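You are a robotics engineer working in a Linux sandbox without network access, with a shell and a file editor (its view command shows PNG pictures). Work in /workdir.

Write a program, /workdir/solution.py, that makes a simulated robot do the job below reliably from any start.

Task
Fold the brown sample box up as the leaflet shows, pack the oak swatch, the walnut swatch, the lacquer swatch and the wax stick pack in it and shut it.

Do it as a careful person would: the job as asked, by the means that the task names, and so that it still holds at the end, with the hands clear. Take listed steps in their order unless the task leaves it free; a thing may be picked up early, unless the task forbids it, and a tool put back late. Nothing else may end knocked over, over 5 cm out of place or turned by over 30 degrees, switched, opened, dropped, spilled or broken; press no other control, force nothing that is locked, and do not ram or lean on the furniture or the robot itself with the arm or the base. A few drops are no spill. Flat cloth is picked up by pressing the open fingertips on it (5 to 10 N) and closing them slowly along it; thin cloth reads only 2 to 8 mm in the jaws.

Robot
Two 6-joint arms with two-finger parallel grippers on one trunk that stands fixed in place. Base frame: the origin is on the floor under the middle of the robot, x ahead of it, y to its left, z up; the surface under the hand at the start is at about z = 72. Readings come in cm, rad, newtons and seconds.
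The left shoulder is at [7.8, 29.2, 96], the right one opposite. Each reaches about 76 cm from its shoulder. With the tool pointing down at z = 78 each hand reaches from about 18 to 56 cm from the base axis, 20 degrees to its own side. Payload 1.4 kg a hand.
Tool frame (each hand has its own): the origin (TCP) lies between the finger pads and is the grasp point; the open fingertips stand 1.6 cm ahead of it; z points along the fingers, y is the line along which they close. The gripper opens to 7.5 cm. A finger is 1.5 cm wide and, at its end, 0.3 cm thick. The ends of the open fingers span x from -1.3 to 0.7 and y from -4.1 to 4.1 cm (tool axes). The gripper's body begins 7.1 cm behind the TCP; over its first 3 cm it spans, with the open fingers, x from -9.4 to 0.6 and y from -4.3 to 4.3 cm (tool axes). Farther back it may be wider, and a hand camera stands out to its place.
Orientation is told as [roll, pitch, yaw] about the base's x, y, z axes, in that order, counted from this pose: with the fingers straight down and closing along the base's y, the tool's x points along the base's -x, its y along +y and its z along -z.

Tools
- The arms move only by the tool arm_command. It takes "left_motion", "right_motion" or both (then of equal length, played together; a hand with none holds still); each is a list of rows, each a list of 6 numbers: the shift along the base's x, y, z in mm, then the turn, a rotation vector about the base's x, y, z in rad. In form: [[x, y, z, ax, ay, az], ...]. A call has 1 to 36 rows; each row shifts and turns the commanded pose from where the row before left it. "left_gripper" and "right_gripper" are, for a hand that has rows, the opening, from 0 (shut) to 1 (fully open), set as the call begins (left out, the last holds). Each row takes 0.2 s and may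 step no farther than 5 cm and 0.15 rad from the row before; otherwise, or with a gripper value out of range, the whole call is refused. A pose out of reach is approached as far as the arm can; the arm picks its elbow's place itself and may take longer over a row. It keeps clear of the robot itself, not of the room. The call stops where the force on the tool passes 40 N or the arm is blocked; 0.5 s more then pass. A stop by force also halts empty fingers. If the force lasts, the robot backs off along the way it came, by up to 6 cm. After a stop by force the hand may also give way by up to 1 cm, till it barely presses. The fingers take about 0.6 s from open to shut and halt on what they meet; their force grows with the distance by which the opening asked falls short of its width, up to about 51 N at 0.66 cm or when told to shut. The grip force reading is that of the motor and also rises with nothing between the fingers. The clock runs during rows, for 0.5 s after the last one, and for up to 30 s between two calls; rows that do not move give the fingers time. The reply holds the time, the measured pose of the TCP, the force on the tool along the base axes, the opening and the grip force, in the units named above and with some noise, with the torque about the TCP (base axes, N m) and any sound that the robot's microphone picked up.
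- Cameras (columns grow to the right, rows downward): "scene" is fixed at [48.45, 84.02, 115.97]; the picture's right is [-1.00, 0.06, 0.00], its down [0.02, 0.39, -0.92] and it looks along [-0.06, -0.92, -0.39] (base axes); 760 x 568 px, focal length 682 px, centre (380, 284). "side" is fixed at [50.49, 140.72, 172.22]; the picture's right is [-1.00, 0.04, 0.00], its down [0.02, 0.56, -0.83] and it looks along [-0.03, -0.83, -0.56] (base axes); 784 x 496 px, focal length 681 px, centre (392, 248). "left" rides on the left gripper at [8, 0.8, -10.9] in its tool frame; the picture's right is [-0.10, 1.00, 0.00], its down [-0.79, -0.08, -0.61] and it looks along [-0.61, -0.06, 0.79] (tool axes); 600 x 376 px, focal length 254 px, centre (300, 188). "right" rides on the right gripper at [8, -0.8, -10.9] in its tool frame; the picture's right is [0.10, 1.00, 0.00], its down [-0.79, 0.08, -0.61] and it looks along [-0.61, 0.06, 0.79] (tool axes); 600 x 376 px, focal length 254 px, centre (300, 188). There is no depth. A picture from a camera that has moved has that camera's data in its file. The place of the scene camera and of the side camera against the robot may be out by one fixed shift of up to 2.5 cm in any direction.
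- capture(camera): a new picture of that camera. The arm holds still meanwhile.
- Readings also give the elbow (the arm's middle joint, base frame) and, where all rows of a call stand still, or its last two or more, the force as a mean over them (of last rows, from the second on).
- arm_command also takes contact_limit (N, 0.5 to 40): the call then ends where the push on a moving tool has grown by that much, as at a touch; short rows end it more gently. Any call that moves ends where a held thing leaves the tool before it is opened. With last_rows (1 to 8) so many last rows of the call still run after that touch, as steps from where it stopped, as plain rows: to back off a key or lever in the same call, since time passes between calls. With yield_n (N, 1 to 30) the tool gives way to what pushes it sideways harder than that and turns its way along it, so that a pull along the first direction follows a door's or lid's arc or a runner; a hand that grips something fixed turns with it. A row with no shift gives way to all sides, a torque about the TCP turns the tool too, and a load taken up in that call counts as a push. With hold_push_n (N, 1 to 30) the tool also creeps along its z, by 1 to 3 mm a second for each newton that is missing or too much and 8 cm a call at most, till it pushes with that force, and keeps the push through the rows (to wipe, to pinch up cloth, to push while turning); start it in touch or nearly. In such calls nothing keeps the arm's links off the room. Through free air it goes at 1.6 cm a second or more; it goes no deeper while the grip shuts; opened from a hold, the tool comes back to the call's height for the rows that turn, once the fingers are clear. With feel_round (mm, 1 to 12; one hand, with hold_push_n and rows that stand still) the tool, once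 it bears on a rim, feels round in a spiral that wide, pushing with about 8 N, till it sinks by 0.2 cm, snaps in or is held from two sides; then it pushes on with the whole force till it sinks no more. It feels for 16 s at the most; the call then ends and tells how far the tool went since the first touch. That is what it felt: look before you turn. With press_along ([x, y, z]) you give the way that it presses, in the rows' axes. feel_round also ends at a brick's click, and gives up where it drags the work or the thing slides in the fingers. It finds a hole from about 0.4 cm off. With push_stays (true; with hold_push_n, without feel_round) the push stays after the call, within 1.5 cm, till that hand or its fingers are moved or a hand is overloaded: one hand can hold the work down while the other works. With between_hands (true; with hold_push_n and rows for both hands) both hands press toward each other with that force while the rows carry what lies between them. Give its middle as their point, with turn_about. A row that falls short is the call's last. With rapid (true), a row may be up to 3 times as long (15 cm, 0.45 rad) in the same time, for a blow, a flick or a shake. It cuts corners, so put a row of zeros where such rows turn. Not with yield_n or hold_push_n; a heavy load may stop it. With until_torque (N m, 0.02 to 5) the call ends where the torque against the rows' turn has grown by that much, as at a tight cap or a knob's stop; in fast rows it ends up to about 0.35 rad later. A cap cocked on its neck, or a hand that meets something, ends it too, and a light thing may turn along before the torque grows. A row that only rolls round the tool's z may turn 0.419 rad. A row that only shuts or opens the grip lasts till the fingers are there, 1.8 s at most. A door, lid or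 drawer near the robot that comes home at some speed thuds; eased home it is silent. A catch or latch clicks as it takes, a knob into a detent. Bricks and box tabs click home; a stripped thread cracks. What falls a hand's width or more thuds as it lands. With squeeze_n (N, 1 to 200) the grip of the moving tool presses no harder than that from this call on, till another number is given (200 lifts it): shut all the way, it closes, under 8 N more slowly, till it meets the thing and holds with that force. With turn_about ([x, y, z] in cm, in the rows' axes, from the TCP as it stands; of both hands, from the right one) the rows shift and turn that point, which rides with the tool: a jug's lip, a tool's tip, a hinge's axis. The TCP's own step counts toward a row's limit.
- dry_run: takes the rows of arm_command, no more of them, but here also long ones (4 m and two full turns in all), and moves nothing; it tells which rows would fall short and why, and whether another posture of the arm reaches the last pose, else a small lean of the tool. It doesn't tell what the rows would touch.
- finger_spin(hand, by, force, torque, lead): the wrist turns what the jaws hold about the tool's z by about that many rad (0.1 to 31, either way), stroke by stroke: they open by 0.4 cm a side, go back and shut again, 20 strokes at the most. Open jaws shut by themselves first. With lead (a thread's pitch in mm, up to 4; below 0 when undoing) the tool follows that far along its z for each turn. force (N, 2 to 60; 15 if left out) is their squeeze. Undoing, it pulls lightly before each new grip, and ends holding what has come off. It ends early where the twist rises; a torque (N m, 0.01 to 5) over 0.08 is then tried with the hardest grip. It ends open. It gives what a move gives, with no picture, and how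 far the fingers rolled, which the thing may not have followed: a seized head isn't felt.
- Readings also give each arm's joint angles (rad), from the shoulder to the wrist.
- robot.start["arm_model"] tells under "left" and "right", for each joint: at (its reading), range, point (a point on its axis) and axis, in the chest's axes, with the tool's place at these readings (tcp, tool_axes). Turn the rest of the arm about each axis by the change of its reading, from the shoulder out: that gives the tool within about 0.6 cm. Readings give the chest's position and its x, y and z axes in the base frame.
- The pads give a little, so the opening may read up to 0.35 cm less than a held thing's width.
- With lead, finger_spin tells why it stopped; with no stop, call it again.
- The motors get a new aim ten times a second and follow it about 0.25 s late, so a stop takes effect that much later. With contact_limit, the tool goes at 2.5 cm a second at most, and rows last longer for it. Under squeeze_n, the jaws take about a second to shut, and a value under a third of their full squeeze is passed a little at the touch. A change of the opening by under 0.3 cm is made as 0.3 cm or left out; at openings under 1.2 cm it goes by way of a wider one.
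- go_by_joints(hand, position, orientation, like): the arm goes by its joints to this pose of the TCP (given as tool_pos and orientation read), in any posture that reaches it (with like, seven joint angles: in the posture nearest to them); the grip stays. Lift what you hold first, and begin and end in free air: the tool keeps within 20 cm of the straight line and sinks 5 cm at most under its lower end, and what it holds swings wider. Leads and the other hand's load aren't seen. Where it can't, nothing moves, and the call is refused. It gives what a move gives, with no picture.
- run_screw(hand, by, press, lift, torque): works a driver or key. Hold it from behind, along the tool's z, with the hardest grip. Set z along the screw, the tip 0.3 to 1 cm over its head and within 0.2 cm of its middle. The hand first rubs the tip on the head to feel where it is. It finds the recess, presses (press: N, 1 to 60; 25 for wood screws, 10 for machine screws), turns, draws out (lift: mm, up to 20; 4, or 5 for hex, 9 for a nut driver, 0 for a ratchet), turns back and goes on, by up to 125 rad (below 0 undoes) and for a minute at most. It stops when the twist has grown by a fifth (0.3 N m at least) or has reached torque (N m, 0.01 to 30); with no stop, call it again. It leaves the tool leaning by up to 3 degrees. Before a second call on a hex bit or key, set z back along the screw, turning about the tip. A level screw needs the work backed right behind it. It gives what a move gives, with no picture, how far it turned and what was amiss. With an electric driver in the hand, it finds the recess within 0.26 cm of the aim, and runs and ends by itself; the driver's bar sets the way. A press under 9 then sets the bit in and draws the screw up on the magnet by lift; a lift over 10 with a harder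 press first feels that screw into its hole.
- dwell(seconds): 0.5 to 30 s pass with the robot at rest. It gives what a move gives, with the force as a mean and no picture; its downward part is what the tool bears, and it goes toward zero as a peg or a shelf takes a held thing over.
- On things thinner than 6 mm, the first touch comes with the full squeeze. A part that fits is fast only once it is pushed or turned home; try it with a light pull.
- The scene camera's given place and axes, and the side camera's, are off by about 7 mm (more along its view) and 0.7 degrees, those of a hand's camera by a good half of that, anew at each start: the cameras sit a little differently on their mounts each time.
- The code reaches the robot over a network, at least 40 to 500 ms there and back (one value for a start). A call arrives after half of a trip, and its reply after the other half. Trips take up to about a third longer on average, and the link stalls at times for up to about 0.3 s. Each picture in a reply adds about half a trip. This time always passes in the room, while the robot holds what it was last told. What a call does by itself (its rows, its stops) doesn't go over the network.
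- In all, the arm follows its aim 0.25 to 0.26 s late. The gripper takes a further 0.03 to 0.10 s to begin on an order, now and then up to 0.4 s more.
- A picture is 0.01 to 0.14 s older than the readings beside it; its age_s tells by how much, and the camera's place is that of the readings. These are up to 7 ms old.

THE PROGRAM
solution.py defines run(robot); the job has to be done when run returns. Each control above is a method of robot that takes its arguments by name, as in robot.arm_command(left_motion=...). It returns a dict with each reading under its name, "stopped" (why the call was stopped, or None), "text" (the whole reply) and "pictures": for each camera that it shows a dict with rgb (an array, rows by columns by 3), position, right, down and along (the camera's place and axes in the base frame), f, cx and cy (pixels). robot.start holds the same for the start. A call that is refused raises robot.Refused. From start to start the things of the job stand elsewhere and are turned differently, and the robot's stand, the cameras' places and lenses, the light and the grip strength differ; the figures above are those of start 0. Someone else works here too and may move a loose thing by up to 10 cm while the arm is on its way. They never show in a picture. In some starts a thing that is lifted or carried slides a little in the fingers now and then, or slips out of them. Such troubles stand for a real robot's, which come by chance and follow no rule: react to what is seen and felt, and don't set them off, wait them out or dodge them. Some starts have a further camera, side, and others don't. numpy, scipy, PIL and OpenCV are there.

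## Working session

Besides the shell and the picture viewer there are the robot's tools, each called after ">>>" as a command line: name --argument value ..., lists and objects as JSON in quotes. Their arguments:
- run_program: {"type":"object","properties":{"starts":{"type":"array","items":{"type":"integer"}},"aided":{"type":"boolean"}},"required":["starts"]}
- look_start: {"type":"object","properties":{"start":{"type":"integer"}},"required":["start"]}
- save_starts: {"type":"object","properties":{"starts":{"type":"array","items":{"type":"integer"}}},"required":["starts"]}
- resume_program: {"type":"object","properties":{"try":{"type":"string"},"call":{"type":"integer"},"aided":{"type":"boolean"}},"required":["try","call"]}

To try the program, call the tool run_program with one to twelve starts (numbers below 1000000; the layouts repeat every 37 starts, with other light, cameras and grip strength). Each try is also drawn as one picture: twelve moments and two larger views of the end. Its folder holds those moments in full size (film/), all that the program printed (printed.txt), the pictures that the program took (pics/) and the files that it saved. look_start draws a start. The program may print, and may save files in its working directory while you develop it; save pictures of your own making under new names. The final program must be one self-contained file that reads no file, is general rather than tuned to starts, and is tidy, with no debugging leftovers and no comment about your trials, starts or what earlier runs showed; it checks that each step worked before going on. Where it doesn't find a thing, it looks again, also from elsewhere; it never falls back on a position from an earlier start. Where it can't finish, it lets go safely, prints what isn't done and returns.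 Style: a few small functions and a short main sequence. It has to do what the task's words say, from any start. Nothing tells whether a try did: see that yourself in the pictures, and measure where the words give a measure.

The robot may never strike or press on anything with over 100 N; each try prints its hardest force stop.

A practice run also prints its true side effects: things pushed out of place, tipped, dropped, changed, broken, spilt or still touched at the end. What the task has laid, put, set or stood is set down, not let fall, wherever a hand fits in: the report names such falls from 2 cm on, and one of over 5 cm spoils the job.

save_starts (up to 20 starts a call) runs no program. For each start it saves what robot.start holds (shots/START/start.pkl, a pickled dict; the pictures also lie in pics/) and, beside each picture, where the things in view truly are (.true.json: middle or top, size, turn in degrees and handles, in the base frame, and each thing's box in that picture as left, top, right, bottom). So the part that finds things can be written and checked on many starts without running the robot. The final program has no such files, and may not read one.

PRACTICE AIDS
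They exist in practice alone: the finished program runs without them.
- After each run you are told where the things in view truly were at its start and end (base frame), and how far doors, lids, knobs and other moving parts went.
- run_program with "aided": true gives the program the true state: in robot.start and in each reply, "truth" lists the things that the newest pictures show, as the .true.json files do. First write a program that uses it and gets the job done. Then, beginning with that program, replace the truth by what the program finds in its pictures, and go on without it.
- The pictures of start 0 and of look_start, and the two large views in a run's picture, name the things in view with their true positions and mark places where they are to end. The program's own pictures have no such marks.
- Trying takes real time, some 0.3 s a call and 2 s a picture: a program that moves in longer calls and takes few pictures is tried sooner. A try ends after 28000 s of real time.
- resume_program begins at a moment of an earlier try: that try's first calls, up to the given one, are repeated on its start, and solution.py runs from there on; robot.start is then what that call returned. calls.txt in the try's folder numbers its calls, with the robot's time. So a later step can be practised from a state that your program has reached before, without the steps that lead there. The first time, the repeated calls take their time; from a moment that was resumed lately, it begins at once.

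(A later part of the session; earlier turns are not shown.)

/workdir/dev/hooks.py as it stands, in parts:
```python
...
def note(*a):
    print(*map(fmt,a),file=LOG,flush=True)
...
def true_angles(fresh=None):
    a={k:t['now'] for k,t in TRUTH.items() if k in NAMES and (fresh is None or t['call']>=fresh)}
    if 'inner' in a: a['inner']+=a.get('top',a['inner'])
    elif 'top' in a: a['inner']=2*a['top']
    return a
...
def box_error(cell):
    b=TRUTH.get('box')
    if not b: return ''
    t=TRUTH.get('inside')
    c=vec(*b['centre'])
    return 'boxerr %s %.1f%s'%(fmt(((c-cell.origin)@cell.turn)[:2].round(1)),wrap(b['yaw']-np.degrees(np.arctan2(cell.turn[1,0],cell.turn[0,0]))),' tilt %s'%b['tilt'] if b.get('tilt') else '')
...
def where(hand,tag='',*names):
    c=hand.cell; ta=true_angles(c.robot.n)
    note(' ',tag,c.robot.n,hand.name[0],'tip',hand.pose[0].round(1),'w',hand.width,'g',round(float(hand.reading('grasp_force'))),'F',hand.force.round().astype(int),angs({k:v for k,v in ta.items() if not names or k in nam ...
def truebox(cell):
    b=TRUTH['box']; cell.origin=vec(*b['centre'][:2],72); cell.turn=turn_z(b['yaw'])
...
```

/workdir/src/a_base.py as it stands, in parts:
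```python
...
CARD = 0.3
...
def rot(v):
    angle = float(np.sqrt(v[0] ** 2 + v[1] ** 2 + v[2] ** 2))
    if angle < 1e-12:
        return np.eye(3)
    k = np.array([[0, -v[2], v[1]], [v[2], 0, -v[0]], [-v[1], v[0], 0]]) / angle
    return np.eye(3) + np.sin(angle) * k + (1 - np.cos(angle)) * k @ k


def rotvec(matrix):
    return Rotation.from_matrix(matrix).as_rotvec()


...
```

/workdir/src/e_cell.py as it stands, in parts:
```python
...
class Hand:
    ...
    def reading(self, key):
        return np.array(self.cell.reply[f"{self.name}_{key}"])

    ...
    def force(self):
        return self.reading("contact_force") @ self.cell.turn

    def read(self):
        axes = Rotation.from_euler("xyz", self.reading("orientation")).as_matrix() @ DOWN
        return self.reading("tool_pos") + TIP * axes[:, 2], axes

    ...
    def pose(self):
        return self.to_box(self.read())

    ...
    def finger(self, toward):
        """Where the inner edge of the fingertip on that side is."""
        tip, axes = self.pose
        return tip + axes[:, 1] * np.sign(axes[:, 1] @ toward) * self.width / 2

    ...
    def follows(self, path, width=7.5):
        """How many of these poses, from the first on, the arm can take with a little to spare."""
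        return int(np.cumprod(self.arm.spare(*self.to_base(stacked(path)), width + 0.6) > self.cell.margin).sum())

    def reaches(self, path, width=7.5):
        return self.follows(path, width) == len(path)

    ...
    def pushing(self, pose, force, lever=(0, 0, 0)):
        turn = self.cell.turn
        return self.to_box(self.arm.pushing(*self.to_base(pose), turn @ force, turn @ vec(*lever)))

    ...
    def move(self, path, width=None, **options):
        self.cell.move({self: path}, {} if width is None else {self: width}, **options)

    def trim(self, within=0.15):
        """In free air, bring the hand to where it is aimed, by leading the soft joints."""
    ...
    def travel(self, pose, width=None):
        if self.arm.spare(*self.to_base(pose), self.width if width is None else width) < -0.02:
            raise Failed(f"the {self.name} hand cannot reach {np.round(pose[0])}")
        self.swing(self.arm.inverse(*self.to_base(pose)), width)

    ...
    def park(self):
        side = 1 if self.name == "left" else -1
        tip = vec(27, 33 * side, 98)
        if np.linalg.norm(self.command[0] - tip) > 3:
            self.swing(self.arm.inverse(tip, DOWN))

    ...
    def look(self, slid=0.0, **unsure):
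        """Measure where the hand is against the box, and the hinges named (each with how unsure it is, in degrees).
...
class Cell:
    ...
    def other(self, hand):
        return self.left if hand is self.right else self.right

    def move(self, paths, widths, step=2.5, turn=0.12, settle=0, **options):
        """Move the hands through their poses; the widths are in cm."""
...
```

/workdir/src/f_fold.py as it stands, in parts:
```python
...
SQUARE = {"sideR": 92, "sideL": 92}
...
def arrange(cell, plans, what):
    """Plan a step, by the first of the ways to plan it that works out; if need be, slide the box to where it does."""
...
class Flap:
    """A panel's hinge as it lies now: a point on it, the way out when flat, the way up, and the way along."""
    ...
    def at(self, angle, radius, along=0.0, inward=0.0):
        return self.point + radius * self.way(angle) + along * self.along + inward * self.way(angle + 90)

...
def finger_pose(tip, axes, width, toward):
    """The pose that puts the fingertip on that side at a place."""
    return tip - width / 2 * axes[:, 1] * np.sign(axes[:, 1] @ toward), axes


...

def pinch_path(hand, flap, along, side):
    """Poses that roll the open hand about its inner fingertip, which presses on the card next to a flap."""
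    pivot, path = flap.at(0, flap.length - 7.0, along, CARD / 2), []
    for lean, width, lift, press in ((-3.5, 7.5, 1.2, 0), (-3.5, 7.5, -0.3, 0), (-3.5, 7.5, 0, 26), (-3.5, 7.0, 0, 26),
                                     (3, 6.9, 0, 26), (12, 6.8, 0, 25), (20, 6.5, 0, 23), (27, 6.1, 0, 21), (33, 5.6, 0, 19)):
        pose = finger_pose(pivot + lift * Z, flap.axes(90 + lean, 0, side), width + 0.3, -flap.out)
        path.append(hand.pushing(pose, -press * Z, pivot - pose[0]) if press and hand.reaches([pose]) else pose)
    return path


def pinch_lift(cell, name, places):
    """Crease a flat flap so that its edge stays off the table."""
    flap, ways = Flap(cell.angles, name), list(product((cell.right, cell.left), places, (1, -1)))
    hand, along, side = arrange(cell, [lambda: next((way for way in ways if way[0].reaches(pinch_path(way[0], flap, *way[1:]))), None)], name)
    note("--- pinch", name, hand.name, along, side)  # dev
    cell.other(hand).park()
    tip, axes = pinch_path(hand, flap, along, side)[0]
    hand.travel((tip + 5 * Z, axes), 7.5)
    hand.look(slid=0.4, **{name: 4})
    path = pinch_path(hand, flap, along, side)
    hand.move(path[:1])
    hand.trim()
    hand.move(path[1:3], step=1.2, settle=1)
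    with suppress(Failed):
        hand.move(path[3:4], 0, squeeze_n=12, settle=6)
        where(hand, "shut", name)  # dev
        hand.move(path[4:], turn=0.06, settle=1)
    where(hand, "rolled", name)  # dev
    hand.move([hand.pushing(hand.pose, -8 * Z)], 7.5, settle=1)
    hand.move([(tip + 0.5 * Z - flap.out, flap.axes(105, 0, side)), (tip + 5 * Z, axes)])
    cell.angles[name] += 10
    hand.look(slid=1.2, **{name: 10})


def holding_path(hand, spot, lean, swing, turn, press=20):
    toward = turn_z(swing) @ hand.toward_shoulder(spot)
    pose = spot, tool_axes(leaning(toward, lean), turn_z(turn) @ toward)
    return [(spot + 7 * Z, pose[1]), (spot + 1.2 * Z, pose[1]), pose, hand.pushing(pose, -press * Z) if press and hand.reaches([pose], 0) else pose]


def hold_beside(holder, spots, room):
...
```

```bash
cd /workdir
cat > dev/x7.py <<'E'
def pinch_test(cell,name,places,squeeze,stepwise,turn=0.06):
    flap, ways = Flap(cell.angles, name), list(product((cell.right, cell.left), places, (1, -1)))
    way=next((way for way in ways if way[0].reaches(pinch_path(way[0], flap, *way[1:]))), None)
    if not way: return
    hand,along,side=way
    note("--- pinch", name, hand.name, along, side, squeeze, stepwise, turn)
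    cell.other(hand).park()
    tip, axes = pinch_path(hand, flap, along, side)[0]
    hand.travel((tip + 5 * Z, axes), 7.5)
    hand.look(slid=0.6, **{name: 4})
    path = pinch_path(hand, flap, along, side)
    hand.move(path[:1]); hand.trim()
    hand.move(path[1:3], step=1.2, settle=1)
    def st(tag):
        ax=hand.pose[1]; note('   ',tag,'lean %.1f'%np.degrees(np.arcsin(-ax[:,2]@-flap.out)),'w',hand.width,'g',float(hand.reading('grasp_force')),'in %.2f out %.2f z %.2f %.2f'%((hand.finger(-flap.out)-flap.point)@flap.out,(hand.finger(flap.out)-flap.point)@flap.out,hand.finger(-flap.out)[2],hand.finger(flap.out)[2]),'Fz %.0f'%hand.force[2],'ang %.1f'%true_angles().get(name,99), box_error(cell))
    st('press')
    with suppress(Failed):
        hand.move(path[3:4], 0, squeeze_n=squeeze, settle=6); st('shut')
        if stepwise:
            for k in range(3,len(path)-1):
                for s in ((.5,1) if k<5 else (1,)):
                    a,b=path[k],path[k+1]
                    hand.move([(a[0]+s*(b[0]-a[0]),rot(s*rotvec(b[1]@a[1].T))@a[1])],turn=turn); st('step')
        else:
            hand.move(path[4:], turn=turn, settle=1); st('rolled')
    hand.move([hand.pushing(hand.pose, -8 * Z)], 7.5, settle=1)
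    hand.move([(tip + 0.5 * Z - flap.out, flap.axes(105, 0, side)), (tip + 5 * Z, axes)]); st('rest')
    truebox(cell)
def job(robot):
    cell=Cell(robot); truebox(cell)
    for name,places in (('inner',(4.7,-4.7)),('tuck',(0,3,-3,5,-5)),('sideR',(2,-2,5,-5)),('sideL',(2,-2,5,-5))):
        pinch_test(cell,name,places,12,True)
E
for s in 17 5 9 21 30; do echo $s; dev/go x7.py $s | grep pinch; done
```

```text
17
--- pinch sideR right 2 -1 12 True 0.06
--- pinch sideL right 2 1 12 True 0.06
5
--- pinch inner right 4.7 1 12 True 0.06
--- pinch sideR right -2 -1 12 True 0.06
9
--- pinch sideR right 2 -1 12 True 0.06
--- pinch sideL right -2 1 12 True 0.06
21
--- pinch tuck right 0 1 12 True 0.06
--- pinch sideL right 2 1 12 True 0.06
30
--- pinch sideR right 2 -1 12 True 0.06
--- pinch sideL right 2 -1 12 True 0.06
```

>>> run_program --starts '[5,21]' --aided true

```text
start 5: the program ran to its end; ended at 48 s after 30 calls; force stops 0; side effects: none; picture: runs/040_start5/film.png
truly, at the start (base frame, cm): brown sample box middle [50.5, -28.6, 72.1], turned -138.0 degrees; oak swatch middle [49.5, 0.0, 72.9], turned 42.0 degrees; brown sample box inside top [50.6, -28.8, 72.3], turned -138.0 degrees; walnut swatch middle [59.4, 9.2, 72.9], turned -100.0 degrees; lacquer swatch middle [59.1, -2.7, 72.9], turned 119.0 degrees; wax stick pack middle [45.1, 6.7, 72.9], turned 152.0 degrees; brown sample box right front ear middle [35.4, -28.4, 72.1], turned to -0.0 degrees (shut 90.0, open 0.0); brown sample box right side middle [42.3, -36.0, 72.1], turned to 0.0 degrees (shut 90.0, open 0.0); brown sample box front wall middle [43.7, -21.2, 72.1], turned to -0.0 degrees (shut 90.0, open 0.0); brown sample box wall top middle [41.9, -19.2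, 72.1], turned to -0.0 degrees (shut 90.0, open 0.0); brown sample box inner wall middle [40.2, -17.2, 72.1], turned to 0.0 degrees (shut 90.0, open 0.0); brown sample box right back ear middle [49.0, -43.4, 72.1], turned to 0.0 degrees (shut 90.0, open 0.0); brown sample box back wall middle [57.2, -36.1, 72.1], turned to -0.0 degrees (shut 90.0, open 0.0); brown sample box left front ear middle [51.8, -13.7, 72.1], turned to -0.0 degrees (shut 90.0, open 0.0); brown sample box left side middle [58.6, -21.2, 72.1], turned to 0.0 degrees (shut 90.0, open 0.0); brown sample box right lid wing middle [56.4, -50.0, 72.1], turned to 0.0 degrees (shut 90.0, open 0.0)
truly, at the end (base frame, cm): brown sample box middle [50.6, -28.9, 72.2], turned -138.0 degrees; oak swatch middle [49.5, 0.0, 72.9], turned 42.0 degrees; brown sample box inside top [50.7, -29.0, 72.3], turned -138.0 degrees; walnut swatch middle [59.4, 9.2, 72.9], turned -100.0 degrees; lacquer swatch middle [59.1, -2.7, 72.9], turned 119.0 degrees; wax stick pack middle [45.1, 6.7, 72.9], turned 152.0 degrees; brown sample box right side middle [42.5, -36.3, 72.8], turned to 15.8 degrees (shut 90.0, open 0.0); brown sample box right front ear middle [35.6, -28.7, 72.8], turned to 0.0 degrees (shut 90.0, open 0.0); brown sample box front wall middle [43.8, -21.5, 72.2], turned to 0.0 degrees (shut 90.0, open 0.0); brown sample box wall top middle [42.0, -19.5, 72.2], turned to 0.3 degrees (shut 90.0, open 0.0); brown sample box inner wall middle [40.3, -17.6, 72.6], turned to 10.2 degrees (shut 90.0, open 0.0); brown sample box right back ear middle [49.3, -43.6, 72.8], turned to 0.0 degrees (shut 90.0, open 0.0); brown sample box back wall middle [57.4, -36.3, 72.2], turned to -0.0 degrees (shut 90.0,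 open 0.0); brown sample box left side middle [58.7, -21.5, 72.2], turned to 0.0 degrees (shut 90.0, open 0.0); brown sample box left front ear middle [51.8, -13.9, 72.2], turned to 0.0 degrees (shut 90.0, open 0.0); brown sample box right lid wing middle [56.6, -50.3, 72.2], turned to 0.0 degrees (shut 90.0, open 0.0)
truly, parts that move: brown sample box right front ear turns from 90 (shut) to 0 (open) degrees: -0 at the start, -0 to -0 on the way, 0 at the end; brown sample box right side turns from 90 (shut) to 0 (open) degrees: 0 at the start, 0 to 38.2 on the way, 15.8 at the end; brown sample box front wall turns from 90 (shut) to 0 (open) degrees: -0 at the start, -0.1 to -0 on the way, 0 at the end; brown sample box wall top turns from 90 (shut) to 0 (open) degrees: -0 at the start, -0 to 14.7 on the way, 0.3 at the end; brown sample box inner wall turns from 90 (shut) to 0 (open) degrees: 0 at the start, 0 to 25.2 on the way, 10.2 at the end; brown sample box right back ear turns from 90 (shut) to 0 (open) degrees: 0 at the start, 0 to 0 on the way, 0 at the end; brown sample box back wall turns from 90 (shut) to 0 (open) degrees: -0 at the start, -0 to -0 on the way, -0 at the end; brown sample box left front ear turns from 90 (shut) to 0 (open) degrees: -0 at the start, -0 to 0.1 on the way, 0 at the end

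start 21: the program ran to its end; ended at 46 s after 31 calls; force stops 0; side effects: none; picture: runs/040_start21/film.png
truly, at the start (base frame, cm): brown sample box middle [30.1, -9.6, 72.1], turned -147.0 degrees; oak swatch middle [44.0, 15.5, 72.9], turned 46.0 degrees; brown sample box inside top [30.1, -9.8, 72.3], turned -147.0 degrees; walnut swatch middle [55.6, -6.4, 72.9], turned 57.0 degrees; lacquer swatch middle [59.4, 15.0, 72.9], turned -126.0 degrees; wax stick pack middle [50.7, 10.9, 72.9], turned 6.0 degrees; brown sample box back wall middle [35.5, -18.0, 72.1], turned to -0.0 degrees (shut 90.0, open 0.0); brown sample box left back ear middle [44.7, -12.0, 72.1], turned to 0.0 degrees (shut 90.0, open 0.0); brown sample box lid middle [40.6, -26.0, 72.1], turned to 0.0 degrees (shut 90.0, open 0.0); brown sample box left side middle [39.3, -3.7, 72.1], turned to 0.0 degrees (shut 90.0, open 0.0); brown sample box right back ear middle [26.2, -23.9, 72.1], turned to 0.0 degrees (shut 90.0, open 0.0); brown sample box left front ear middle [33.8, 5.0, 72.1], turned to -0.0 degrees (shut 90.0, open 0.0); brown sample box left lid wing middle [49.2, -20.9, 72.1], turned to 0.0 degrees (shut 90.0, open 0.0); brown sample box right side middle [20.8, -15.6, 72.1], turned to 0.0 degrees (shut 90.0, open 0.0); brown sample box right lid wing middle [32.4, -31.7, 72.1], turned to 0.0 degrees (shut 90.0, open 0.0); brown sample box front wall middle [24.6, -1.2, 72.1], turned to -0.0 degrees (shut 90.0, open 0.0)
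truly, at the end (base frame, cm): brown sample box middle [29.3, -10.6, 72.2], turned -147.0 degrees; oak swatch middle [44.0, 15.5, 72.9], turned 46.0 degrees; brown sample box inside top [29.3, -10.7, 72.3], turned -147.0 degrees; walnut swatch middle [55.6, -6.4, 72.9], turned 57.0 degrees; lacquer swatch middle [59.4, 15.0, 72.9], turned -126.0 degrees; wax stick pack middle [50.7, 10.9, 72.9], turned 6.0 degrees; brown sample box left side middle [38.4, -4.6, 72.6], turned to 10.0 degrees (shut 90.0, open 0.0); brown sample box left back ear middle [43.9, -12.9, 72.6], turned to 0.0 degrees (shut 90.0, open 0.0); brown sample box left front ear middle [32.8, 4.0, 72.6], turned to 0.0 degrees (shut 90.0, open 0.0); brown sample box back wall middle [34.7, -19.0, 72.2], turned to -0.0 degrees (shut 90.0, open 0.0); brown sample box front wall middle [23.8, -2.2, 72.2], turned to 0.1 degrees (shut 90.0, open 0.0); brown sample box left lid wing middle [48.5, -21.7, 72.2], turned to 0.1 degrees (shut 90.0, open 0.0); brown sample box wall top middle [22.3, 0.0, 72.2], turned to 0.0 degrees (shut 90.0, open 0.0); brown sample box inner wall middle [20.8, 2.2, 72.2], turned to 0.0 degrees (shut 90.0, open 0.0); brown sample box lid middle [39.9, -26.9, 72.2], turned to 0.0 degrees (shut 90.0, open 0.0); brown sample box right side middle [20.0, -16.6, 72.2], turned to 0.0 degrees (shut 90.0, open 0.0)
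truly, parts that move: brown sample box back wall turns from 90 (shut) to 0 (open) degrees: -0 at the start, -0.1 to -0 on the way, -0 at the end; brown sample box left back ear turns from 90 (shut) to 0 (open) degrees: 0 at the start, 0 to 0 on the way, 0 at the end; brown sample box lid turns from 90 (shut) to 0 (open) degrees: 0 at the start, 0 to 0 on the way, 0 at the end; brown sample box left side turns from 90 (shut) to 0 (open) degrees: 0 at the start, 0 to 20.1 on the way, 10 at the end; brown sample box right back ear turns from 90 (shut) to 0 (open) degrees: 0 at the start, 0 to 0 on the way, 0 at the end; brown sample box left front ear turns from 90 (shut) to 0 (open) degrees: -0 at the start, -0 to -0 on the way, 0 at the end; brown sample box left lid wing turns from 90 (shut) to 0 (open) degrees: 0 at the start, 0 to 0.1 on the way, 0.1 at the end; brown sample box right side turns from 90 (shut) to 0 (open) degrees: 0 at the start, 0 to 0 on the way, 0 at the end
```

```bash
cd /workdir; for d in $(ls -dt runs/* | head -2); do echo $d; grep -v trim $d/log.txt; done
```

```text
runs/040_start5
--- pinch inner right 4.7 1 12 True 0.06
look 3 r [172,193] off [-0.0,0.1,-0.0] [-0.4,-3.0,-0.4] boxerr [0.2,-0.1] -1.4 inner -0/0
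    press lean -1.2 w 7.45 g 0.1 in -1.72 out 5.73 z -0.03 -0.19 Fz 26 ang 0.1 boxerr [0.2,-0.1] -1.4
    shut lean -1.3 w 6.95 g 8.1 in -1.51 out 5.44 z -0.03 -0.19 Fz 26 ang 0.3 boxerr [0.3,-0.3] -1.4
    step lean -0.1 w 6.92 g 14.9 in -1.69 out 5.23 z 0.02 0.01 Fz 24 ang 1.7 boxerr [0.3,-0.3] -1.4
    step lean 2.7 w 6.9 g 14.1 in -1.71 out 5.18 z 0.08 0.40 Fz 25 ang 5.8 boxerr [0.3,-0.3] -1.4
    step lean 7.2 w 6.87 g 11.8 in -1.73 out 5.09 z 0.13 1.00 Fz 24 ang 11.9 boxerr [0.3,-0.3] -1.4
    step lean 11.8 w 6.83 g 10.2 in -1.75 out 4.94 z 0.20 1.60 Fz 26 ang 18.3 boxerr [0.3,-0.3] -1.4
    step lean 19.9 w 6.7 g 12.3 in -1.83 out 4.47 z 0.37 2.65 Fz 24 ang 29.7 boxerr [0.3,-0.3] -1.4
    step lean 27.1 w 6.43 g 7.2 in -1.80 out 3.92 z 0.53 3.46 Fz 22 ang 39.9 boxerr [0.3,-0.3] -1.4
    step lean 32.4 w 3.43 g 0.0 in -1.21 out 1.69 z 0.65 2.49 Fz 18 ang 10.4 boxerr [0.2,-0.2] -1.4
    rest lean -3.1 w 7.5 g 0.0 in -2.14 out 5.35 z 6.31 5.91 Fz -1 ang 10.5 boxerr [0.3,0.2] -0.4
--- pinch sideR right -5 -1 12 True 0.06
look 17 r [185,187] off [0.0,0.0,0.0] [-2.0,-2.7,-0.5] boxerr [0.1,0.3] -0.6 sideR 0/0
    press lean -1.2 w 7.5 g 0.2 in -1.66 out 5.83 z -0.02 -0.18 Fz 30 ang 0.0 boxerr [0.1,0.3] -0.6
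    shut lean -1.6 w 6.66 g 9.0 in -1.46 out 5.19 z 0.03 -0.16 Fz 29 ang -0.0 boxerr [0.3,0.3] -0.6
    step lean -0.0 w 6.65 g 8.4 in -1.68 out 4.97 z 0.14 0.13 Fz 28 ang 2.4 boxerr [0.3,0.3] -0.6
    step lean 3.0 w 6.63 g 8.2 in -1.69 out 4.93 z 0.17 0.52 Fz 28 ang 6.9 boxerr [0.3,0.3] -0.6
    step lean 7.4 w 6.58 g 13.3 in -1.70 out 4.82 z 0.26 1.10 Fz 28 ang 13.3 boxerr [0.3,0.3] -0.6
    step lean 11.6 w 6.53 g 11.3 in -1.74 out 4.66 z 0.33 1.65 Fz 27 ang 19.6 boxerr [0.3,0.3] -0.6
    step lean 20.2 w 6.36 g 12.6 in -1.81 out 4.15 z 0.45 2.65 Fz 26 ang 31.8 boxerr [0.3,0.3] -0.6
    step lean 27.8 w 5.73 g 7.3 in -1.42 out 3.66 z 0.58 3.25 Fz 22 ang 38.2 boxerr [0.3,0.3] -0.6
    step lean 32.9 w 3.71 g 0.0 in -1.14 out 1.97 z 0.69 2.71 Fz 19 ang 15.8 boxerr [0.3,0.3] -0.6
    rest lean -3.1 w 7.5 g 0.1 in -2.16 out 5.33 z 5.98 5.58 Fz -2 ang 15.8 boxerr [0.1,0.3] -1.6
END sideR=16 inner=10
runs/040_start21
--- pinch tuck right 0 1 12 True 0.06
look 3 r [116,117] off [0.0,0.0,0.1] [1.3,-2.9,-0.1] boxerr [-0.3,-0.0] -0.4 tuck -1/0
    press lean -1.8 w 7.43 g 0.0 in -2.63 out 4.79 z 0.36 0.12 Fz 28 ang 0.0 boxerr [-0.3,-0.0] -0.4
    shut lean -2.0 w 6.63 g 8.9 in -2.35 out 4.28 z 0.35 0.12 Fz 28 ang 0.1 boxerr [-0.3,0.2] -0.4
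    step lean -0.6 w 6.63 g 8.2 in -2.51 out 4.12 z 0.31 0.25 Fz 28 ang 2.5 boxerr [-0.3,0.2] -0.4
    step lean 2.3 w 6.59 g 14.2 in -2.54 out 4.04 z 0.33 0.59 Fz 28 ang 7.3 boxerr [-0.3,0.2] -0.4
    step lean 6.3 w 6.55 g 12.0 in -2.61 out 3.90 z 0.32 1.03 Fz 28 ang 14.4 boxerr [-0.3,0.2] -0.4
    step lean 10.8 w 6.48 g 8.0 in -2.61 out 3.76 z 0.31 1.52 Fz 26 ang 22.3 boxerr [-0.3,0.2] -0.4
    step lean 18.6 w 4.64 g 0.1 in -2.51 out 1.89 z 0.31 1.79 Fz 24 ang 8.2 boxerr [-0.2,0.3] -0.4
    step lean 24.8 w 2.83 g 0.0 in -2.28 out 0.29 z 0.37 1.55 Fz 19 ang 8.2 boxerr [-0.3,0.3] -0.4
    step lean 29.1 w 0.0 g 20.9 in -1.85 out -1.85 z 0.36 0.36 Fz 14 ang 8.2 boxerr [-0.3,0.7] -0.4
    rest lean -3.3 w 7.49 g 0.0 in -2.93 out 4.54 z 6.55 6.12 Fz 0 ang 8.2 boxerr [-0.3,0.3] -0.4
--- pinch sideL right 2 1 12 True 0.06
look 18 r [165,168] off [-0.1,0.1,-0.1] [3.1,-2.4,-0.3] boxerr [-0.0,-0.6] -0.7 sideL 1/0
    press lean -2.3 w 7.37 g 0.1 in -2.03 out 5.34 z 0.19 -0.11 Fz 29 ang 0.0 boxerr [-0.0,-0.6] -0.7
    shut lean -1.8 w 6.25 g 10.3 in -1.43 out 4.81 z 0.10 -0.10 Fz 28 ang 0.0 boxerr [-0.2,-0.6] -0.7
    step lean 0.7 w 6.23 g 9.9 in -1.46 out 4.77 z 0.07 0.14 Fz 27 ang 3.7 boxerr [-0.2,-0.6] -0.7
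    step lean 4.0 w 6.21 g 8.2 in -1.51 out 4.69 z 0.00 0.43 Fz 27 ang 8.1 boxerr [-0.2,-0.6] -0.7
    step lean 8.3 w 6.17 g 13.4 in -1.69 out 4.42 z -0.16 0.72 Fz 26 ang 14.4 boxerr [-0.2,-0.6] -0.7
    step lean 12.4 w 6.12 g 11.2 in -1.81 out 4.17 z -0.28 1.03 Fz 24 ang 20.1 boxerr [-0.2,-0.6] -0.7
    step lean 20.9 w 4.41 g 0.0 in -0.98 out 3.14 z -0.36 1.21 Fz 17 ang 10.0 boxerr [-0.2,-0.6] -0.7
    step lean 24.5 w 0.0 g 23.6 in -0.84 out -0.84 z -0.49 -0.49 Fz 9 ang 10.0 boxerr [-0.3,-0.7] -0.7
    step lean 29.1 w 0.0 g 24.1 in -1.59 out -1.59 z -0.58 -0.58 Fz 6 ang 10.0 boxerr [0.3,-0.7] -0.7
    rest lean -3.4 w 7.47 g 0.2 in -2.62 out 4.84 z 6.23 5.79 Fz 0 ang 10.0 boxerr [1.2,-0.6] -0.7
END sideL=10 tuck=8
```

```bash
cd /workdir; python3 - <<'E'
s=open('src/f_fold.py').read()
a=s.index("def pinch_path("); b=s.index("def holding_path(")
s=s[:a]+'''def pinch_path(hand, flap, along, side):
    """Poses that roll the open hand about its inner fingertip, which presses on the card next to a flap."""
    pivot, span = flap.at(0, -1.6, along, CARD / 2), flap.length + 1.6
    path = [finger_pose(pivot + lift * Z, flap.axes(86.5, 0, side), span + 0.9, -flap.out) for lift in (1.2, -0.3)]
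    for lean, slack in ((-3.5, 0.9), (-3.5, 0.2), (-1, 0.1), (6, 0), (15, -0.1), (24, -0.3), (31, -0.5), (37, -0.7)):
        pose = finger_pose(pivot, flap.axes(90 + lean, 0, side), span + slack, -flap.out)
        path.append(hand.pushing(pose, -26 * Z, pivot - pose[0]) if hand.reaches([pose]) else pose)
    return path[:hand.follows(path)]


def plan_pinch(cell, name, places):
    flap = Flap(cell.angles, name)
    length, way = max(((len(pinch_path(way[0], flap, *way[1:])), way) for way in product((cell.right, cell.left), places, (1, -1))),
                      key=lambda pair: pair[0])
    return way if length >= 9 else None


def pinch_lift(cell, name, places):
    """Crease a flat flap so that its edge stays off the table."""
    flap = Flap(cell.angles, name)
    hand, along, side = arrange(cell, [partial(plan_pinch, cell, name, places)], name)
    note("--- pinch", name, hand.name, along, side)  # dev
    cell.other(hand).park()
    tip, axes = pinch_path(hand, flap, along, side)[0]
    hand.travel((tip + 5 * Z, axes), flap.length + 2.5)
    hand.look(slid=0.4, **{name: 4})
    path = pinch_path(hand, flap, along, side)
    hand.move(path[:1])
    hand.trim()
    hand.move(path[1:3], step=1.2, settle=1)
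    with suppress(Failed):
        hand.move(path[3:4], 0, squeeze_n=15, settle=5)
        hand.move(path[4:5], turn=0.02, settle=3)
        where(hand, "shut", name)  # dev
        hand.move(path[5:], turn=0.022, settle=10)
    where(hand, "rolled", name)  # dev
    hand.move([hand.pushing(hand.pose, -8 * Z)], 7.5, settle=1)
    hand.move([(tip + 0.5 * Z - 0.5 * flap.out, flap.axes(105, 0, side)), (tip + 5 * Z, axes)])
    cell.angles[name] = max(cell.angles[name], 14)
    hand.look(slid=1.2, **{name: 10})


'''+s[b:]
open('src/f_fold.py','w').write(s)
E
cat > dev/x7.py <<'E'
def job(robot):
    cell=Cell(robot); truebox(cell)
    for name,places in (('inner',(4.7,-4.7)),('tuck',(0,3,-3,5,-5)),('sideR',(2,-2,5,-5)),('sideL',(2,-2,5,-5))):
        if plan_pinch(cell,name,places): pinch_lift(cell,name,places)
E
for s in 1 2 5 6 10 13 20 21 25 33; do echo $s $(dev/go x7.py $s | grep pinch); done
```

```text
1 --- pinch tuck right 0 -1 --- pinch sideR right 2 -1 --- pinch sideL right 2 -1
2 --- pinch inner right 4.7 1 --- pinch tuck right 3 1 --- pinch sideR right 2 -1 --- pinch sideL right 2 1
5 --- pinch inner right 4.7 1 --- pinch sideR right -5 -1
6 --- pinch inner right -4.7 1 --- pinch sideR right 2 -1 --- pinch sideL right 2 -1
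10 --- pinch inner right -4.7 1 --- pinch sideR right 2 -1 --- pinch sideL right 2 1
13 --- pinch inner right -4.7 1 --- pinch sideR right 2 -1 --- pinch sideL right 2 -1
20 --- pinch inner right -4.7 1 --- pinch sideR right 2 -1 --- pinch sideL right 2 1
21 --- pinch tuck right 0 1 --- pinch sideL right 2 1
25 --- pinch inner right -4.7 1 --- pinch sideR right 2 -1 --- pinch sideL right 2 -1
33 --- pinch inner right 4.7 1 --- pinch sideR right 2 -1 --- pinch sideL right -2 -1
```

>>> run_program --starts '[2,10,21]' --aided true

```text
start 2: the program ran to its end; ended at 96 s after 51 calls; force stops 0; side effects: none; picture: runs/041_start2/film.png
truly, at the start (base frame, cm): brown sample box middle [41.5, -23.7, 72.1], turned -161.0 degrees; oak swatch middle [59.1, -11.3, 72.9], turned -165.0 degrees; brown sample box inside top [41.5, -23.9, 72.3], turned -161.0 degrees; walnut swatch middle [51.6, 2.6, 72.9], turned -120.0 degrees; lacquer swatch middle [53.7, 14.9, 72.9], turned -144.0 degrees; wax stick pack middle [69.0, 4.1, 72.9], turned -138.0 degrees; brown sample box front wall middle [38.3, -14.3, 72.1], turned to -0.0 degrees (shut 90.0, open 0.0); brown sample box right front ear middle [27.8, -17.6, 72.1], turned to -0.0 degrees (shut 90.0, open 0.0); brown sample box right side middle [31.1, -27.3, 72.1], turned to 0.0 degrees (shut 90.0, open 0.0); brown sample box wall top middle [37.4, -11.7, 72.1], turned to -0.0 degrees (shut 90.0, open 0.0); brown sample box inner wall middle [36.5, -9.2, 72.1], turned to 0.0 degrees (shut 90.0, open 0.0); brown sample box right back ear middle [34.3, -36.7, 72.1], turned to 0.0 degrees (shut 90.0, open 0.0); brown sample box left front ear middle [48.6, -10.5, 72.1], turned to -0.0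 degrees (shut 90.0, open 0.0); brown sample box back wall middle [44.7, -33.2, 72.1], turned to -0.0 degrees (shut 90.0, open 0.0); brown sample box left side middle [51.9, -20.2, 72.1], turned to 0.0 degrees (shut 90.0, open 0.0); brown sample box left back ear middle [55.1, -29.6, 72.1], turned to 0.0 degrees (shut 90.0, open 0.0)
truly, at the end (base frame, cm): brown sample box middle [41.6, -21.9, 72.2], turned -161.0 degrees; oak swatch middle [59.1, -11.3, 72.9], turned -165.0 degrees; brown sample box inside top [41.6, -22.1, 72.3], turned -161.0 degrees; walnut swatch middle [51.6, 2.6, 72.9], turned -120.0 degrees; lacquer swatch middle [53.7, 14.9, 72.9], turned -144.0 degrees; wax stick pack middle [69.0, 4.1, 72.9], turned -138.0 degrees; brown sample box left side middle [52.0, -18.4, 72.4], turned to 6.9 degrees (shut 90.0, open 0.0); brown sample box left back ear middle [55.2, -27.9, 72.4], turned to 0.0 degrees (shut 90.0, open 0.0); brown sample box left front ear middle [48.7, -8.7, 72.4], turned to 0.0 degrees (shut 90.0, open 0.0); brown sample box back wall middle [44.8, -31.4, 72.2], turned to 0.0 degrees (shut 90.0, open 0.0); brown sample box front wall middle [38.4, -12.4, 72.2], turned to 0.2 degrees (shut 90.0, open 0.0); brown sample box left lid wing middle [57.4, -37.5, 72.2], turned to 0.2 degrees (shut 90.0, open 0.0); brown sample box wall top middle [37.5, -9.8, 72.2], turned to 1.3 degrees (shut 90.0, open 0.0); brown sample box inner wall middle [36.7, -7.4, 72.4], turned to 4.9 degrees (shut 90.0, open 0.0); brown sample box lid middle [47.8, -40.4, 72.1], turned to -0.0 degrees (shut 90.0, open 0.0); brown sample box right side middle [31.2, -25.4, 72.8], turned to 14.9 degrees (shut 90.0, open 0.0)
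truly, parts that move: brown sample box front wall turns from 90 (shut) to 0 (open) degrees: -0 at the start, -0.1 to 0.2 on the way, 0.2 at the end; brown sample box right front ear turns from 90 (shut) to 0 (open) degrees: -0 at the start, -0 to -0 on the way, 0 at the end; brown sample box right side turns from 90 (shut) to 0 (open) degrees: 0 at the start, 0 to 16.1 on the way, 14.9 at the end; brown sample box wall top turns from 90 (shut) to 0 (open) degrees: -0 at the start, -0 to 1.3 on the way, 1.3 at the end; brown sample box inner wall turns from 90 (shut) to 0 (open) degrees: 0 at the start, 0 to 4.9 on the way, 4.9 at the end; brown sample box right back ear turns from 90 (shut) to 0 (open) degrees: 0 at the start, 0 to 0 on the way, 0 at the end; brown sample box left front ear turns from 90 (shut) to 0 (open) degrees: -0 at the start, -0 to -0 on the way, 0 at the end; brown sample box back wall turns from 90 (shut) to 0 (open) degrees: -0 at the start, -0 to -0 on the way, 0 at the end

start 10: the program ran to its end; ended at 68 s after 36 calls; force stops 0; side effects: none; picture: runs/041_start10/film.png
truly, at the start (base frame, cm): brown sample box middle [38.7, -21.9, 72.1], turned -141.0 degrees; oak swatch middle [48.2, 4.2, 72.9], turned 25.0 degrees; brown sample box inside top [38.9, -22.1, 72.3], turned -141.0 degrees; walnut swatch middle [63.5, 20.0, 72.9], turned 147.0 degrees; lacquer swatch middle [56.4, 10.2, 72.9], turned -109.0 degrees; wax stick pack middle [66.4, 11.2, 72.9], turned 49.0 degrees; brown sample box front wall middle [32.5, -14.1, 72.1], turned to -0.0 degrees (shut 90.0, open 0.0); brown sample box right side middle [30.1, -28.8, 72.1], turned to 0.0 degrees (shut 90.0, open 0.0); brown sample box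 wall top middle [30.8, -12.0, 72.1], turned to -0.0 degrees (shut 90.0, open 0.0); brown sample box right front ear middle [23.8, -20.8, 72.1], turned to -0.0 degrees (shut 90.0, open 0.0); brown sample box inner wall middle [29.2, -9.9, 72.1], turned to 0.0 degrees (shut 90.0, open 0.0); brown sample box back wall middle [45.0, -29.8, 72.1], turned to -0.0 degrees (shut 90.0, open 0.0); brown sample box left side middle [47.3, -15.1, 72.1], turned to 0.0 degrees (shut 90.0, open 0.0); brown sample box left front ear middle [40.9, -7.1, 72.1], turned to -0.0 degrees (shut 90.0, open 0.0); brown sample box right back ear middle [36.4, -36.6, 72.1], turned to 0.0 degrees (shut 90.0, open 0.0); brown sample box left back ear middle [53.6, -22.8, 72.1], turned to 0.0 degrees (shut 90.0, open 0.0)
truly, at the end (base frame, cm): brown sample box middle [39.0, -22.6, 72.2], turned -142.0 degrees; oak swatch middle [48.2, 4.2, 72.9], turned 25.0 degrees; brown sample box inside top [39.1, -22.7, 72.3], turned -142.0 degrees; walnut swatch middle [63.5, 20.0, 72.9], turned 147.0 degrees; lacquer swatch middle [56.4, 10.2, 72.9], turned -109.0 degrees; wax stick pack middle [66.4, 11.2, 72.9], turned 49.0 degrees; brown sample box left side middle [47.6, -15.7, 72.4], turned to 6.8 degrees (shut 90.0, open 0.0); brown sample box left back ear middle [53.8, -23.6, 72.4], turned to 0.0 degrees (shut 90.0, open 0.0); brown sample box left front ear middle [41.2, -7.7, 72.4], turned to 0.0 degrees (shut 90.0, open 0.0); brown sample box back wall middle [45.2, -30.4, 72.2], turned to 0.0 degrees (shut 90.0, open 0.0); brown sample box front wall middle [32.8, -14.7, 72.2], turned to 0.1 degrees (shut 90.0, open 0.0); brown sample box left lid wing middle [59.1, -31.9, 72.2], turned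 to 0.0 degrees (shut 90.0, open 0.0); brown sample box wall top middle [31.1, -12.6, 72.2], turned to 2.2 degrees (shut 90.0, open 0.0); brown sample box inner wall middle [29.5, -10.6, 72.7], turned to 11.7 degrees (shut 90.0, open 0.0); brown sample box lid middle [51.1, -37.9, 72.2], turned to -0.0 degrees (shut 90.0, open 0.0); brown sample box right side middle [30.4, -29.4, 72.7], turned to 13.3 degrees (shut 90.0, open 0.0)
truly, parts that move: brown sample box front wall turns from 90 (shut) to 0 (open) degrees: -0 at the start, -0.2 to 0.1 on the way, 0.1 at the end; brown sample box right side turns from 90 (shut) to 0 (open) degrees: 0 at the start, 0 to 13.3 on the way, 13.3 at the end; brown sample box wall top turns from 90 (shut) to 0 (open) degrees: -0 at the start, -0 to 10.9 on the way, 2.2 at the end; brown sample box right front ear turns from 90 (shut) to 0 (open) degrees: -0 at the start, -0 to -0 on the way, 0 at the end; brown sample box inner wall turns from 90 (shut) to 0 (open) degrees: 0 at the start, 0 to 32.1 on the way, 11.7 at the end; brown sample box back wall turns from 90 (shut) to 0 (open) degrees: -0 at the start, -0 to 0.1 on the way, 0 at the end; brown sample box left side turns from 90 (shut) to 0 (open) degrees: 0 at the start, 0 to 6.8 on the way, 6.8 at the end; brown sample box left front ear turns from 90 (shut) to 0 (open) degrees: -0 at the start, -0 to -0 on the way, 0 at the end

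start 21: the program ran to its end; ended at 46 s after 23 calls; force stops 0; side effects: none; picture: runs/041_start21/film.png
truly, at the start (base frame, cm): brown sample box middle [30.1, -9.6, 72.1], turned -147.0 degrees; oak swatch middle [44.0, 15.5, 72.9], turned 46.0 degrees; brown sample box inside top [30.1, -9.8, 72.3], turned -147.0 degrees; walnut swatch middle [55.6, -6.4, 72.9], turned 57.0 degrees; lacquer swatch middle [59.4, 15.0, 72.9], turned -126.0 degrees; wax stick pack middle [50.7, 10.9, 72.9], turned 6.0 degrees; brown sample box back wall middle [35.5, -18.0, 72.1], turned to -0.0 degrees (shut 90.0, open 0.0); brown sample box left back ear middle [44.7, -12.0, 72.1], turned to 0.0 degrees (shut 90.0, open 0.0); brown sample box lid middle [40.6, -26.0, 72.1], turned to 0.0 degrees (shut 90.0, open 0.0); brown sample box left side middle [39.3, -3.7, 72.1], turned to 0.0 degrees (shut 90.0, open 0.0); brown sample box right back ear middle [26.2, -23.9, 72.1], turned to 0.0 degrees (shut 90.0, open 0.0); brown sample box left front ear middle [33.8, 5.0, 72.1], turned to -0.0 degrees (shut 90.0, open 0.0); brown sample box left lid wing middle [49.2, -20.9, 72.1], turned to 0.0 degrees (shut 90.0, open 0.0); brown sample box right side middle [20.8, -15.6, 72.1], turned to 0.0 degrees (shut 90.0, open 0.0); brown sample box right lid wing middle [32.4, -31.7, 72.1], turned to 0.0 degrees (shut 90.0, open 0.0); brown sample box front wall middle [24.6, -1.2, 72.1], turned to -0.0 degrees (shut 90.0, open 0.0)
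truly, at the end (base frame, cm): brown sample box middle [28.3, -10.4, 72.2], turned -146.0 degrees; oak swatch middle [44.0, 15.5, 72.9], turned 46.0 degrees; brown sample box inside top [28.4, -10.6, 72.3], turned -146.0 degrees; walnut swatch middle [55.6, -6.4, 72.9], turned 57.0 degrees; lacquer swatch middle [59.4, 15.0, 72.9], turned -126.0 degrees; wax stick pack middle [50.7, 10.9, 72.9], turned 6.0 degrees; brown sample box left side middle [37.5, -4.3, 72.6], turned to 10.7 degrees (shut 90.0, open 0.0); brown sample box left back ear middle [43.0, -12.6, 72.6], turned to 0.0 degrees (shut 90.0, open 0.0); brown sample box left front ear middle [31.8, 4.2, 72.6], turned to 0.0 degrees (shut 90.0, open 0.0); brown sample box back wall middle [33.9, -18.8, 72.2], turned to 0.0 degrees (shut 90.0, open 0.0); brown sample box front wall middle [22.8, -2.1, 72.2], turned to 0.1 degrees (shut 90.0, open 0.0); brown sample box left lid wing middle [47.7, -21.4, 72.2], turned to 0.1 degrees (shut 90.0, open 0.0); brown sample box wall top middle [21.3, 0.1, 72.2], turned to 0.0 degrees (shut 90.0, open 0.0); brown sample box inner wall middle [19.8, 2.3, 72.2], turned to 0.0 degrees (shut 90.0, open 0.0); brown sample box lid middle [39.2, -26.7, 72.1], turned to -0.0 degrees (shut 90.0, open 0.0); brown sample box right side middle [19.2, -16.6, 72.2], turned to 0.0 degrees (shut 90.0, open 0.0)
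truly, parts that move: brown sample box back wall turns from 90 (shut) to 0 (open) degrees: -0 at the start, -0.1 to -0 on the way, 0 at the end; brown sample box left back ear turns from 90 (shut) to 0 (open) degrees: 0 at the start, 0 to 0.1 on the way, 0 at the end; brown sample box lid turns from 90 (shut) to 0 (open) degrees: 0 at the start, 0 to 0 on the way, -0 at the end; brown sample box left side turns from 90 (shut) to 0 (open) degrees: 0 at the start, 0 to 10.7 on the way, 10.7 at the end; brown sample box right back ear turns from 90 (shut) to 0 (open) degrees: 0 at the start, 0 to 0 on the way, 0 at the end; brown sample box left front ear turns from 90 (shut) to 0 (open) degrees: -0 at the start, -0 to -0 on the way, 0 at the end; brown sample box left lid wing turns from 90 (shut) to 0 (open) degrees: 0 at the start, 0 to 0.1 on the way, 0.1 at the end; brown sample box right side turns from 90 (shut) to 0 (open) degrees: 0 at the start, 0 to 0 on the way, 0 at the end
```

```bash
cd /workdir; for d in $(ls -dt runs/* | head -3); do echo $d; grep -v trim $d/log.txt; done
```

```text
runs/041_start2
--- pinch inner right 4.7 1
look 3 r [173,202] off [0.0,-0.2,-0.1] [-0.7,0.1,-0.3] boxerr [0.2,0.4] -0.5 inner 0/0
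  shut 11 r tip [4.6,-15.1,-0.0] w 6.38 g 16 F [-1,-2,24] inner=2 boxerr [0.2,0.0] -0.5
  rolled 12 r tip [4.6,-12.5,-0.0] w 0.0 g 0 F [-1,1,20] inner=6 boxerr [0.2,0.0] -0.5
look 15 r [164,186] off [0.0,-0.2,-0.2] [-0.6,-0.1,-0.3] boxerr [0.0,0.4] -0.8 inner 6/6
--- pinch tuck right 3 1
look 17 r [173,195] off [0.2,0.2,-0.1] [0.8,0.2,-0.3] boxerr [-0.4,-0.0] -0.7 tuck -1/-0
  shut 25 r tip [2.7,28.1,-0.2] w 5.45 g 10 F [0,2,25] tuck=3 boxerr [-0.3,0.2] -0.7
  rolled 26 r tip [2.6,26.5,0.1] w 0.09 g 0 F [-2,2,13] tuck=11 boxerr [-0.4,-0.1] -0.7
look 29 r [170,183] off [0.2,0.0,-0.2] [0.8,0.1,-0.2] boxerr [-0.4,-0.3] -0.8 tuck 13/11
--- pinch sideR right 2 -1
look 31 r [197,208] off [0.1,-0.2,0.0] [0.1,0.4,-0.2] boxerr [-0.0,0.0] -0.9 sideR 1/0
  shut 36 r tip [11.0,2.0,-0.1] w 6.09 g 14 F [2,2,26] sideR=2 boxerr [0.3,0.0] -0.9
  rolled 37 r tip [9.1,2.3,0.4] w 1.22 g 0 F [-2,2,19] sideR=16 boxerr [-0.2,0.2] -0.9
look 40 r [191,215] off [0.1,-0.2,-0.1] [-0.3,0.2,-0.3] boxerr [-0.1,0.0] -0.9 sideR 17/15
--- pinch sideL right 2 1
look 42 r [192,205] off [-0.0,-0.2,-0.1] [-0.1,0.3,-0.3] boxerr [0.1,-0.0] -0.9 sideL 0/0
  shut 47 r tip [-10.4,1.7,-0.3] w 5.83 g 16 F [-1,-1,25] sideL=4 boxerr [-0.2,0.1] -0.9
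  rolled 48 r tip [-7.9,1.7,0.1] w 0.0 g 42 F [-1,0,10] sideL=7 boxerr [-0.4,0.0] -0.9
look 51 r [189,196] off [0.0,-0.2,-0.0] [0.1,0.3,-0.3] boxerr [0.1,0.1] -0.2 sideL 9/7
END sideR=15 inner=6 sideL=7 tuck=11
runs/041_start10
--- pinch inner right -4.7 1
look 3 r [132,135] off [-0.1,-0.2,-0.1] [-0.2,0.3,-0.3] boxerr [0.5,0.2] -0.6 inner 0/0
  shut 9 r tip [-4.8,-15.0,-0.1] w 6.34 g 13 F [0,-1,24]  boxerr [0.4,-0.1] -0.6
  rolled 10 r tip [-4.6,-14.4,1.3] w 4.92 g 11 F [-1,-3,22] inner=43 boxerr [0.4,-0.1] -0.6
look 13 r [118,123] off [-0.1,-0.2,-0.2] [-0.3,0.2,-0.3] boxerr [0.4,0.3] -0.5 inner 13/14
--- pinch sideR right 2 -1
look 15 r [200,201] off [0.1,0.1,-0.0] [0.1,1.1,-0.2] boxerr [-0.1,0.1] -0.2 sideR 1/0
  shut 20 r tip [10.9,1.9,-0.1] w 5.81 g 14 F [3,0,25] sideR=2 boxerr [0.2,0.1] -0.2
  rolled 21 r tip [8.9,1.9,0.1] w 0.36 g 0 F [1,-3,19] sideR=13 boxerr [-0.1,0.2] -0.2
look 24 r [195,195] off [0.1,0.0,-0.0] [0.2,1.3,-0.2] boxerr [-0.3,0.1] -0.9 sideR 14/13
--- pinch sideL right 2 1
look 26 r [198,206] off [-0.1,-0.1,-0.1] [0.2,0.9,-0.3] boxerr [0.1,0.1] -1.3 sideL 1/0
  shut 32 r tip [-10.3,1.7,-0.3] w 5.66 g 14 F [-1,-1,23] sideL=3 boxerr [0.0,0.1] -1.3
  rolled 33 r tip [-7.5,1.5,0.3] w 0.0 g 0 F [-2,0,9] sideL=7 boxerr [0.1,0.0] -1.3
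look 36 r [186,193] off [-0.1,-0.1,-0.1] [0.3,0.7,-0.3] boxerr [0.2,0.2] -1.3 sideL 9/7
END sideR=13 top=2 inner=14 sideL=7
runs/041_start21
--- pinch tuck right 0 1
look 3 r [119,120] off [0.0,-0.0,0.0] [1.4,-2.7,-0.3] boxerr [-0.3,0.1] -0.5 tuck -1/0
  shut 8 r tip [0.0,28.0,0.2] w 5.49 g 14 F [1,1,28] tuck=2 boxerr [-0.2,0.3] -0.5
  rolled 9 r tip [-0.2,28.3,1.3] w 3.48 g 14 F [1,5,21] tuck=42 boxerr [-0.2,0.2] -0.5
look 12 r [118,120] off [0.1,-0.0,-0.2] [1.1,-3.6,-0.3] boxerr [-0.5,-0.1] -0.5 tuck 22/20
--- pinch sideL right 2 1
look 14 r [166,170] off [-0.2,0.1,-0.1] [3.1,-2.3,-0.4] boxerr [-0.3,-0.6] -0.6 sideL 0/0
  shut 19 r tip [-10.7,1.7,0.1] w 5.6 g 11 F [0,1,25] sideL=3 boxerr [-0.4,-0.6] -0.6
  rolled 20 r tip [-6.8,1.6,-0.6] w 0.0 g 25 F [-3,0,7] sideL=11 boxerr [0.8,-0.6] 0.4
look 23 r [149,152] off [-0.1,0.2,-0.2] [3.3,-2.2,-0.4] boxerr [-0.0,-0.8] -0.1 sideL 11/11
END sideL=11 tuck=20
```

```bash
cd /workdir; python3 - <<'E'
s=open('src/f_fold.py').read()
s=s.replace("pivot, span = flap.at(0, -1.6, along, CARD / 2), flap.length + 1.6","pivot, span = flap.at(0, flap.length - 6.9, along, CARD / 2), 6.9")
s=s.replace("((-3.5, 0.9), (-3.5, 0.2), (-1, 0.1), (6, 0), (15, -0.1), (24, -0.3), (31, -0.5), (37, -0.7))","((-3.5, 0.9), (-3.5, 0.2), (-1, 0.1), (6, 0), (15, -0.3), (24, -0.8), (31, -1.5), (37, -1.9))")
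s=s.replace("hand.pushing(pose, -26 * Z, pivot","hand.pushing(pose, -30 * Z, pivot")
s=s.replace("hand.travel((tip + 5 * Z, axes), flap.length + 2.5)","hand.travel((tip + 5 * Z, axes), 7.5)")
s=s.replace('''squeeze_n=15, settle=5)
        hand.move(path[4:5], turn=0.02, settle=3)''','''squeeze_n=21, settle=5)''')
s=s.replace("hand.move(path[5:], turn=0.022, settle=10)","hand.move(path[4:], turn=0.06, settle=1)")
open('src/f_fold.py','w').write(s)
E
cat > dev/x7.py <<'E'
def job(robot):
    cell=Cell(robot); truebox(cell)
    for name,places in (('inner',(4.7,-4.7)),('tuck',(0,3,-3,5,-5)),('sideR',(2,-2,5,-5)),('sideL',(2,-2,5,-5))):
        for k in range(2):
            if plan_pinch(cell,name,places) and cell.angles[name]<19: pinch_lift(cell,name,places)
E
for s in 2 10 21; do echo $s $(dev/go x7.py $s | grep pinch); done
```

```text
2 --- pinch inner right 4.7 1 --- pinch inner right 4.7 1 --- pinch tuck right 3 1 --- pinch tuck right 3 1 --- pinch sideR right 2 -1 --- pinch sideR right 2 -1 --- pinch sideL right 2 1 --- pinch sideL right 2 1
10 --- pinch inner right -4.7 1 --- pinch inner right -4.7 1 --- pinch sideR right 2 -1 --- pinch sideR right 2 -1 --- pinch sideL right 2 1 --- pinch sideL right 2 1
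21 --- pinch tuck right 0 1 --- pinch tuck right 0 1 --- pinch sideL right 2 1 --- pinch sideL right 2 1
```

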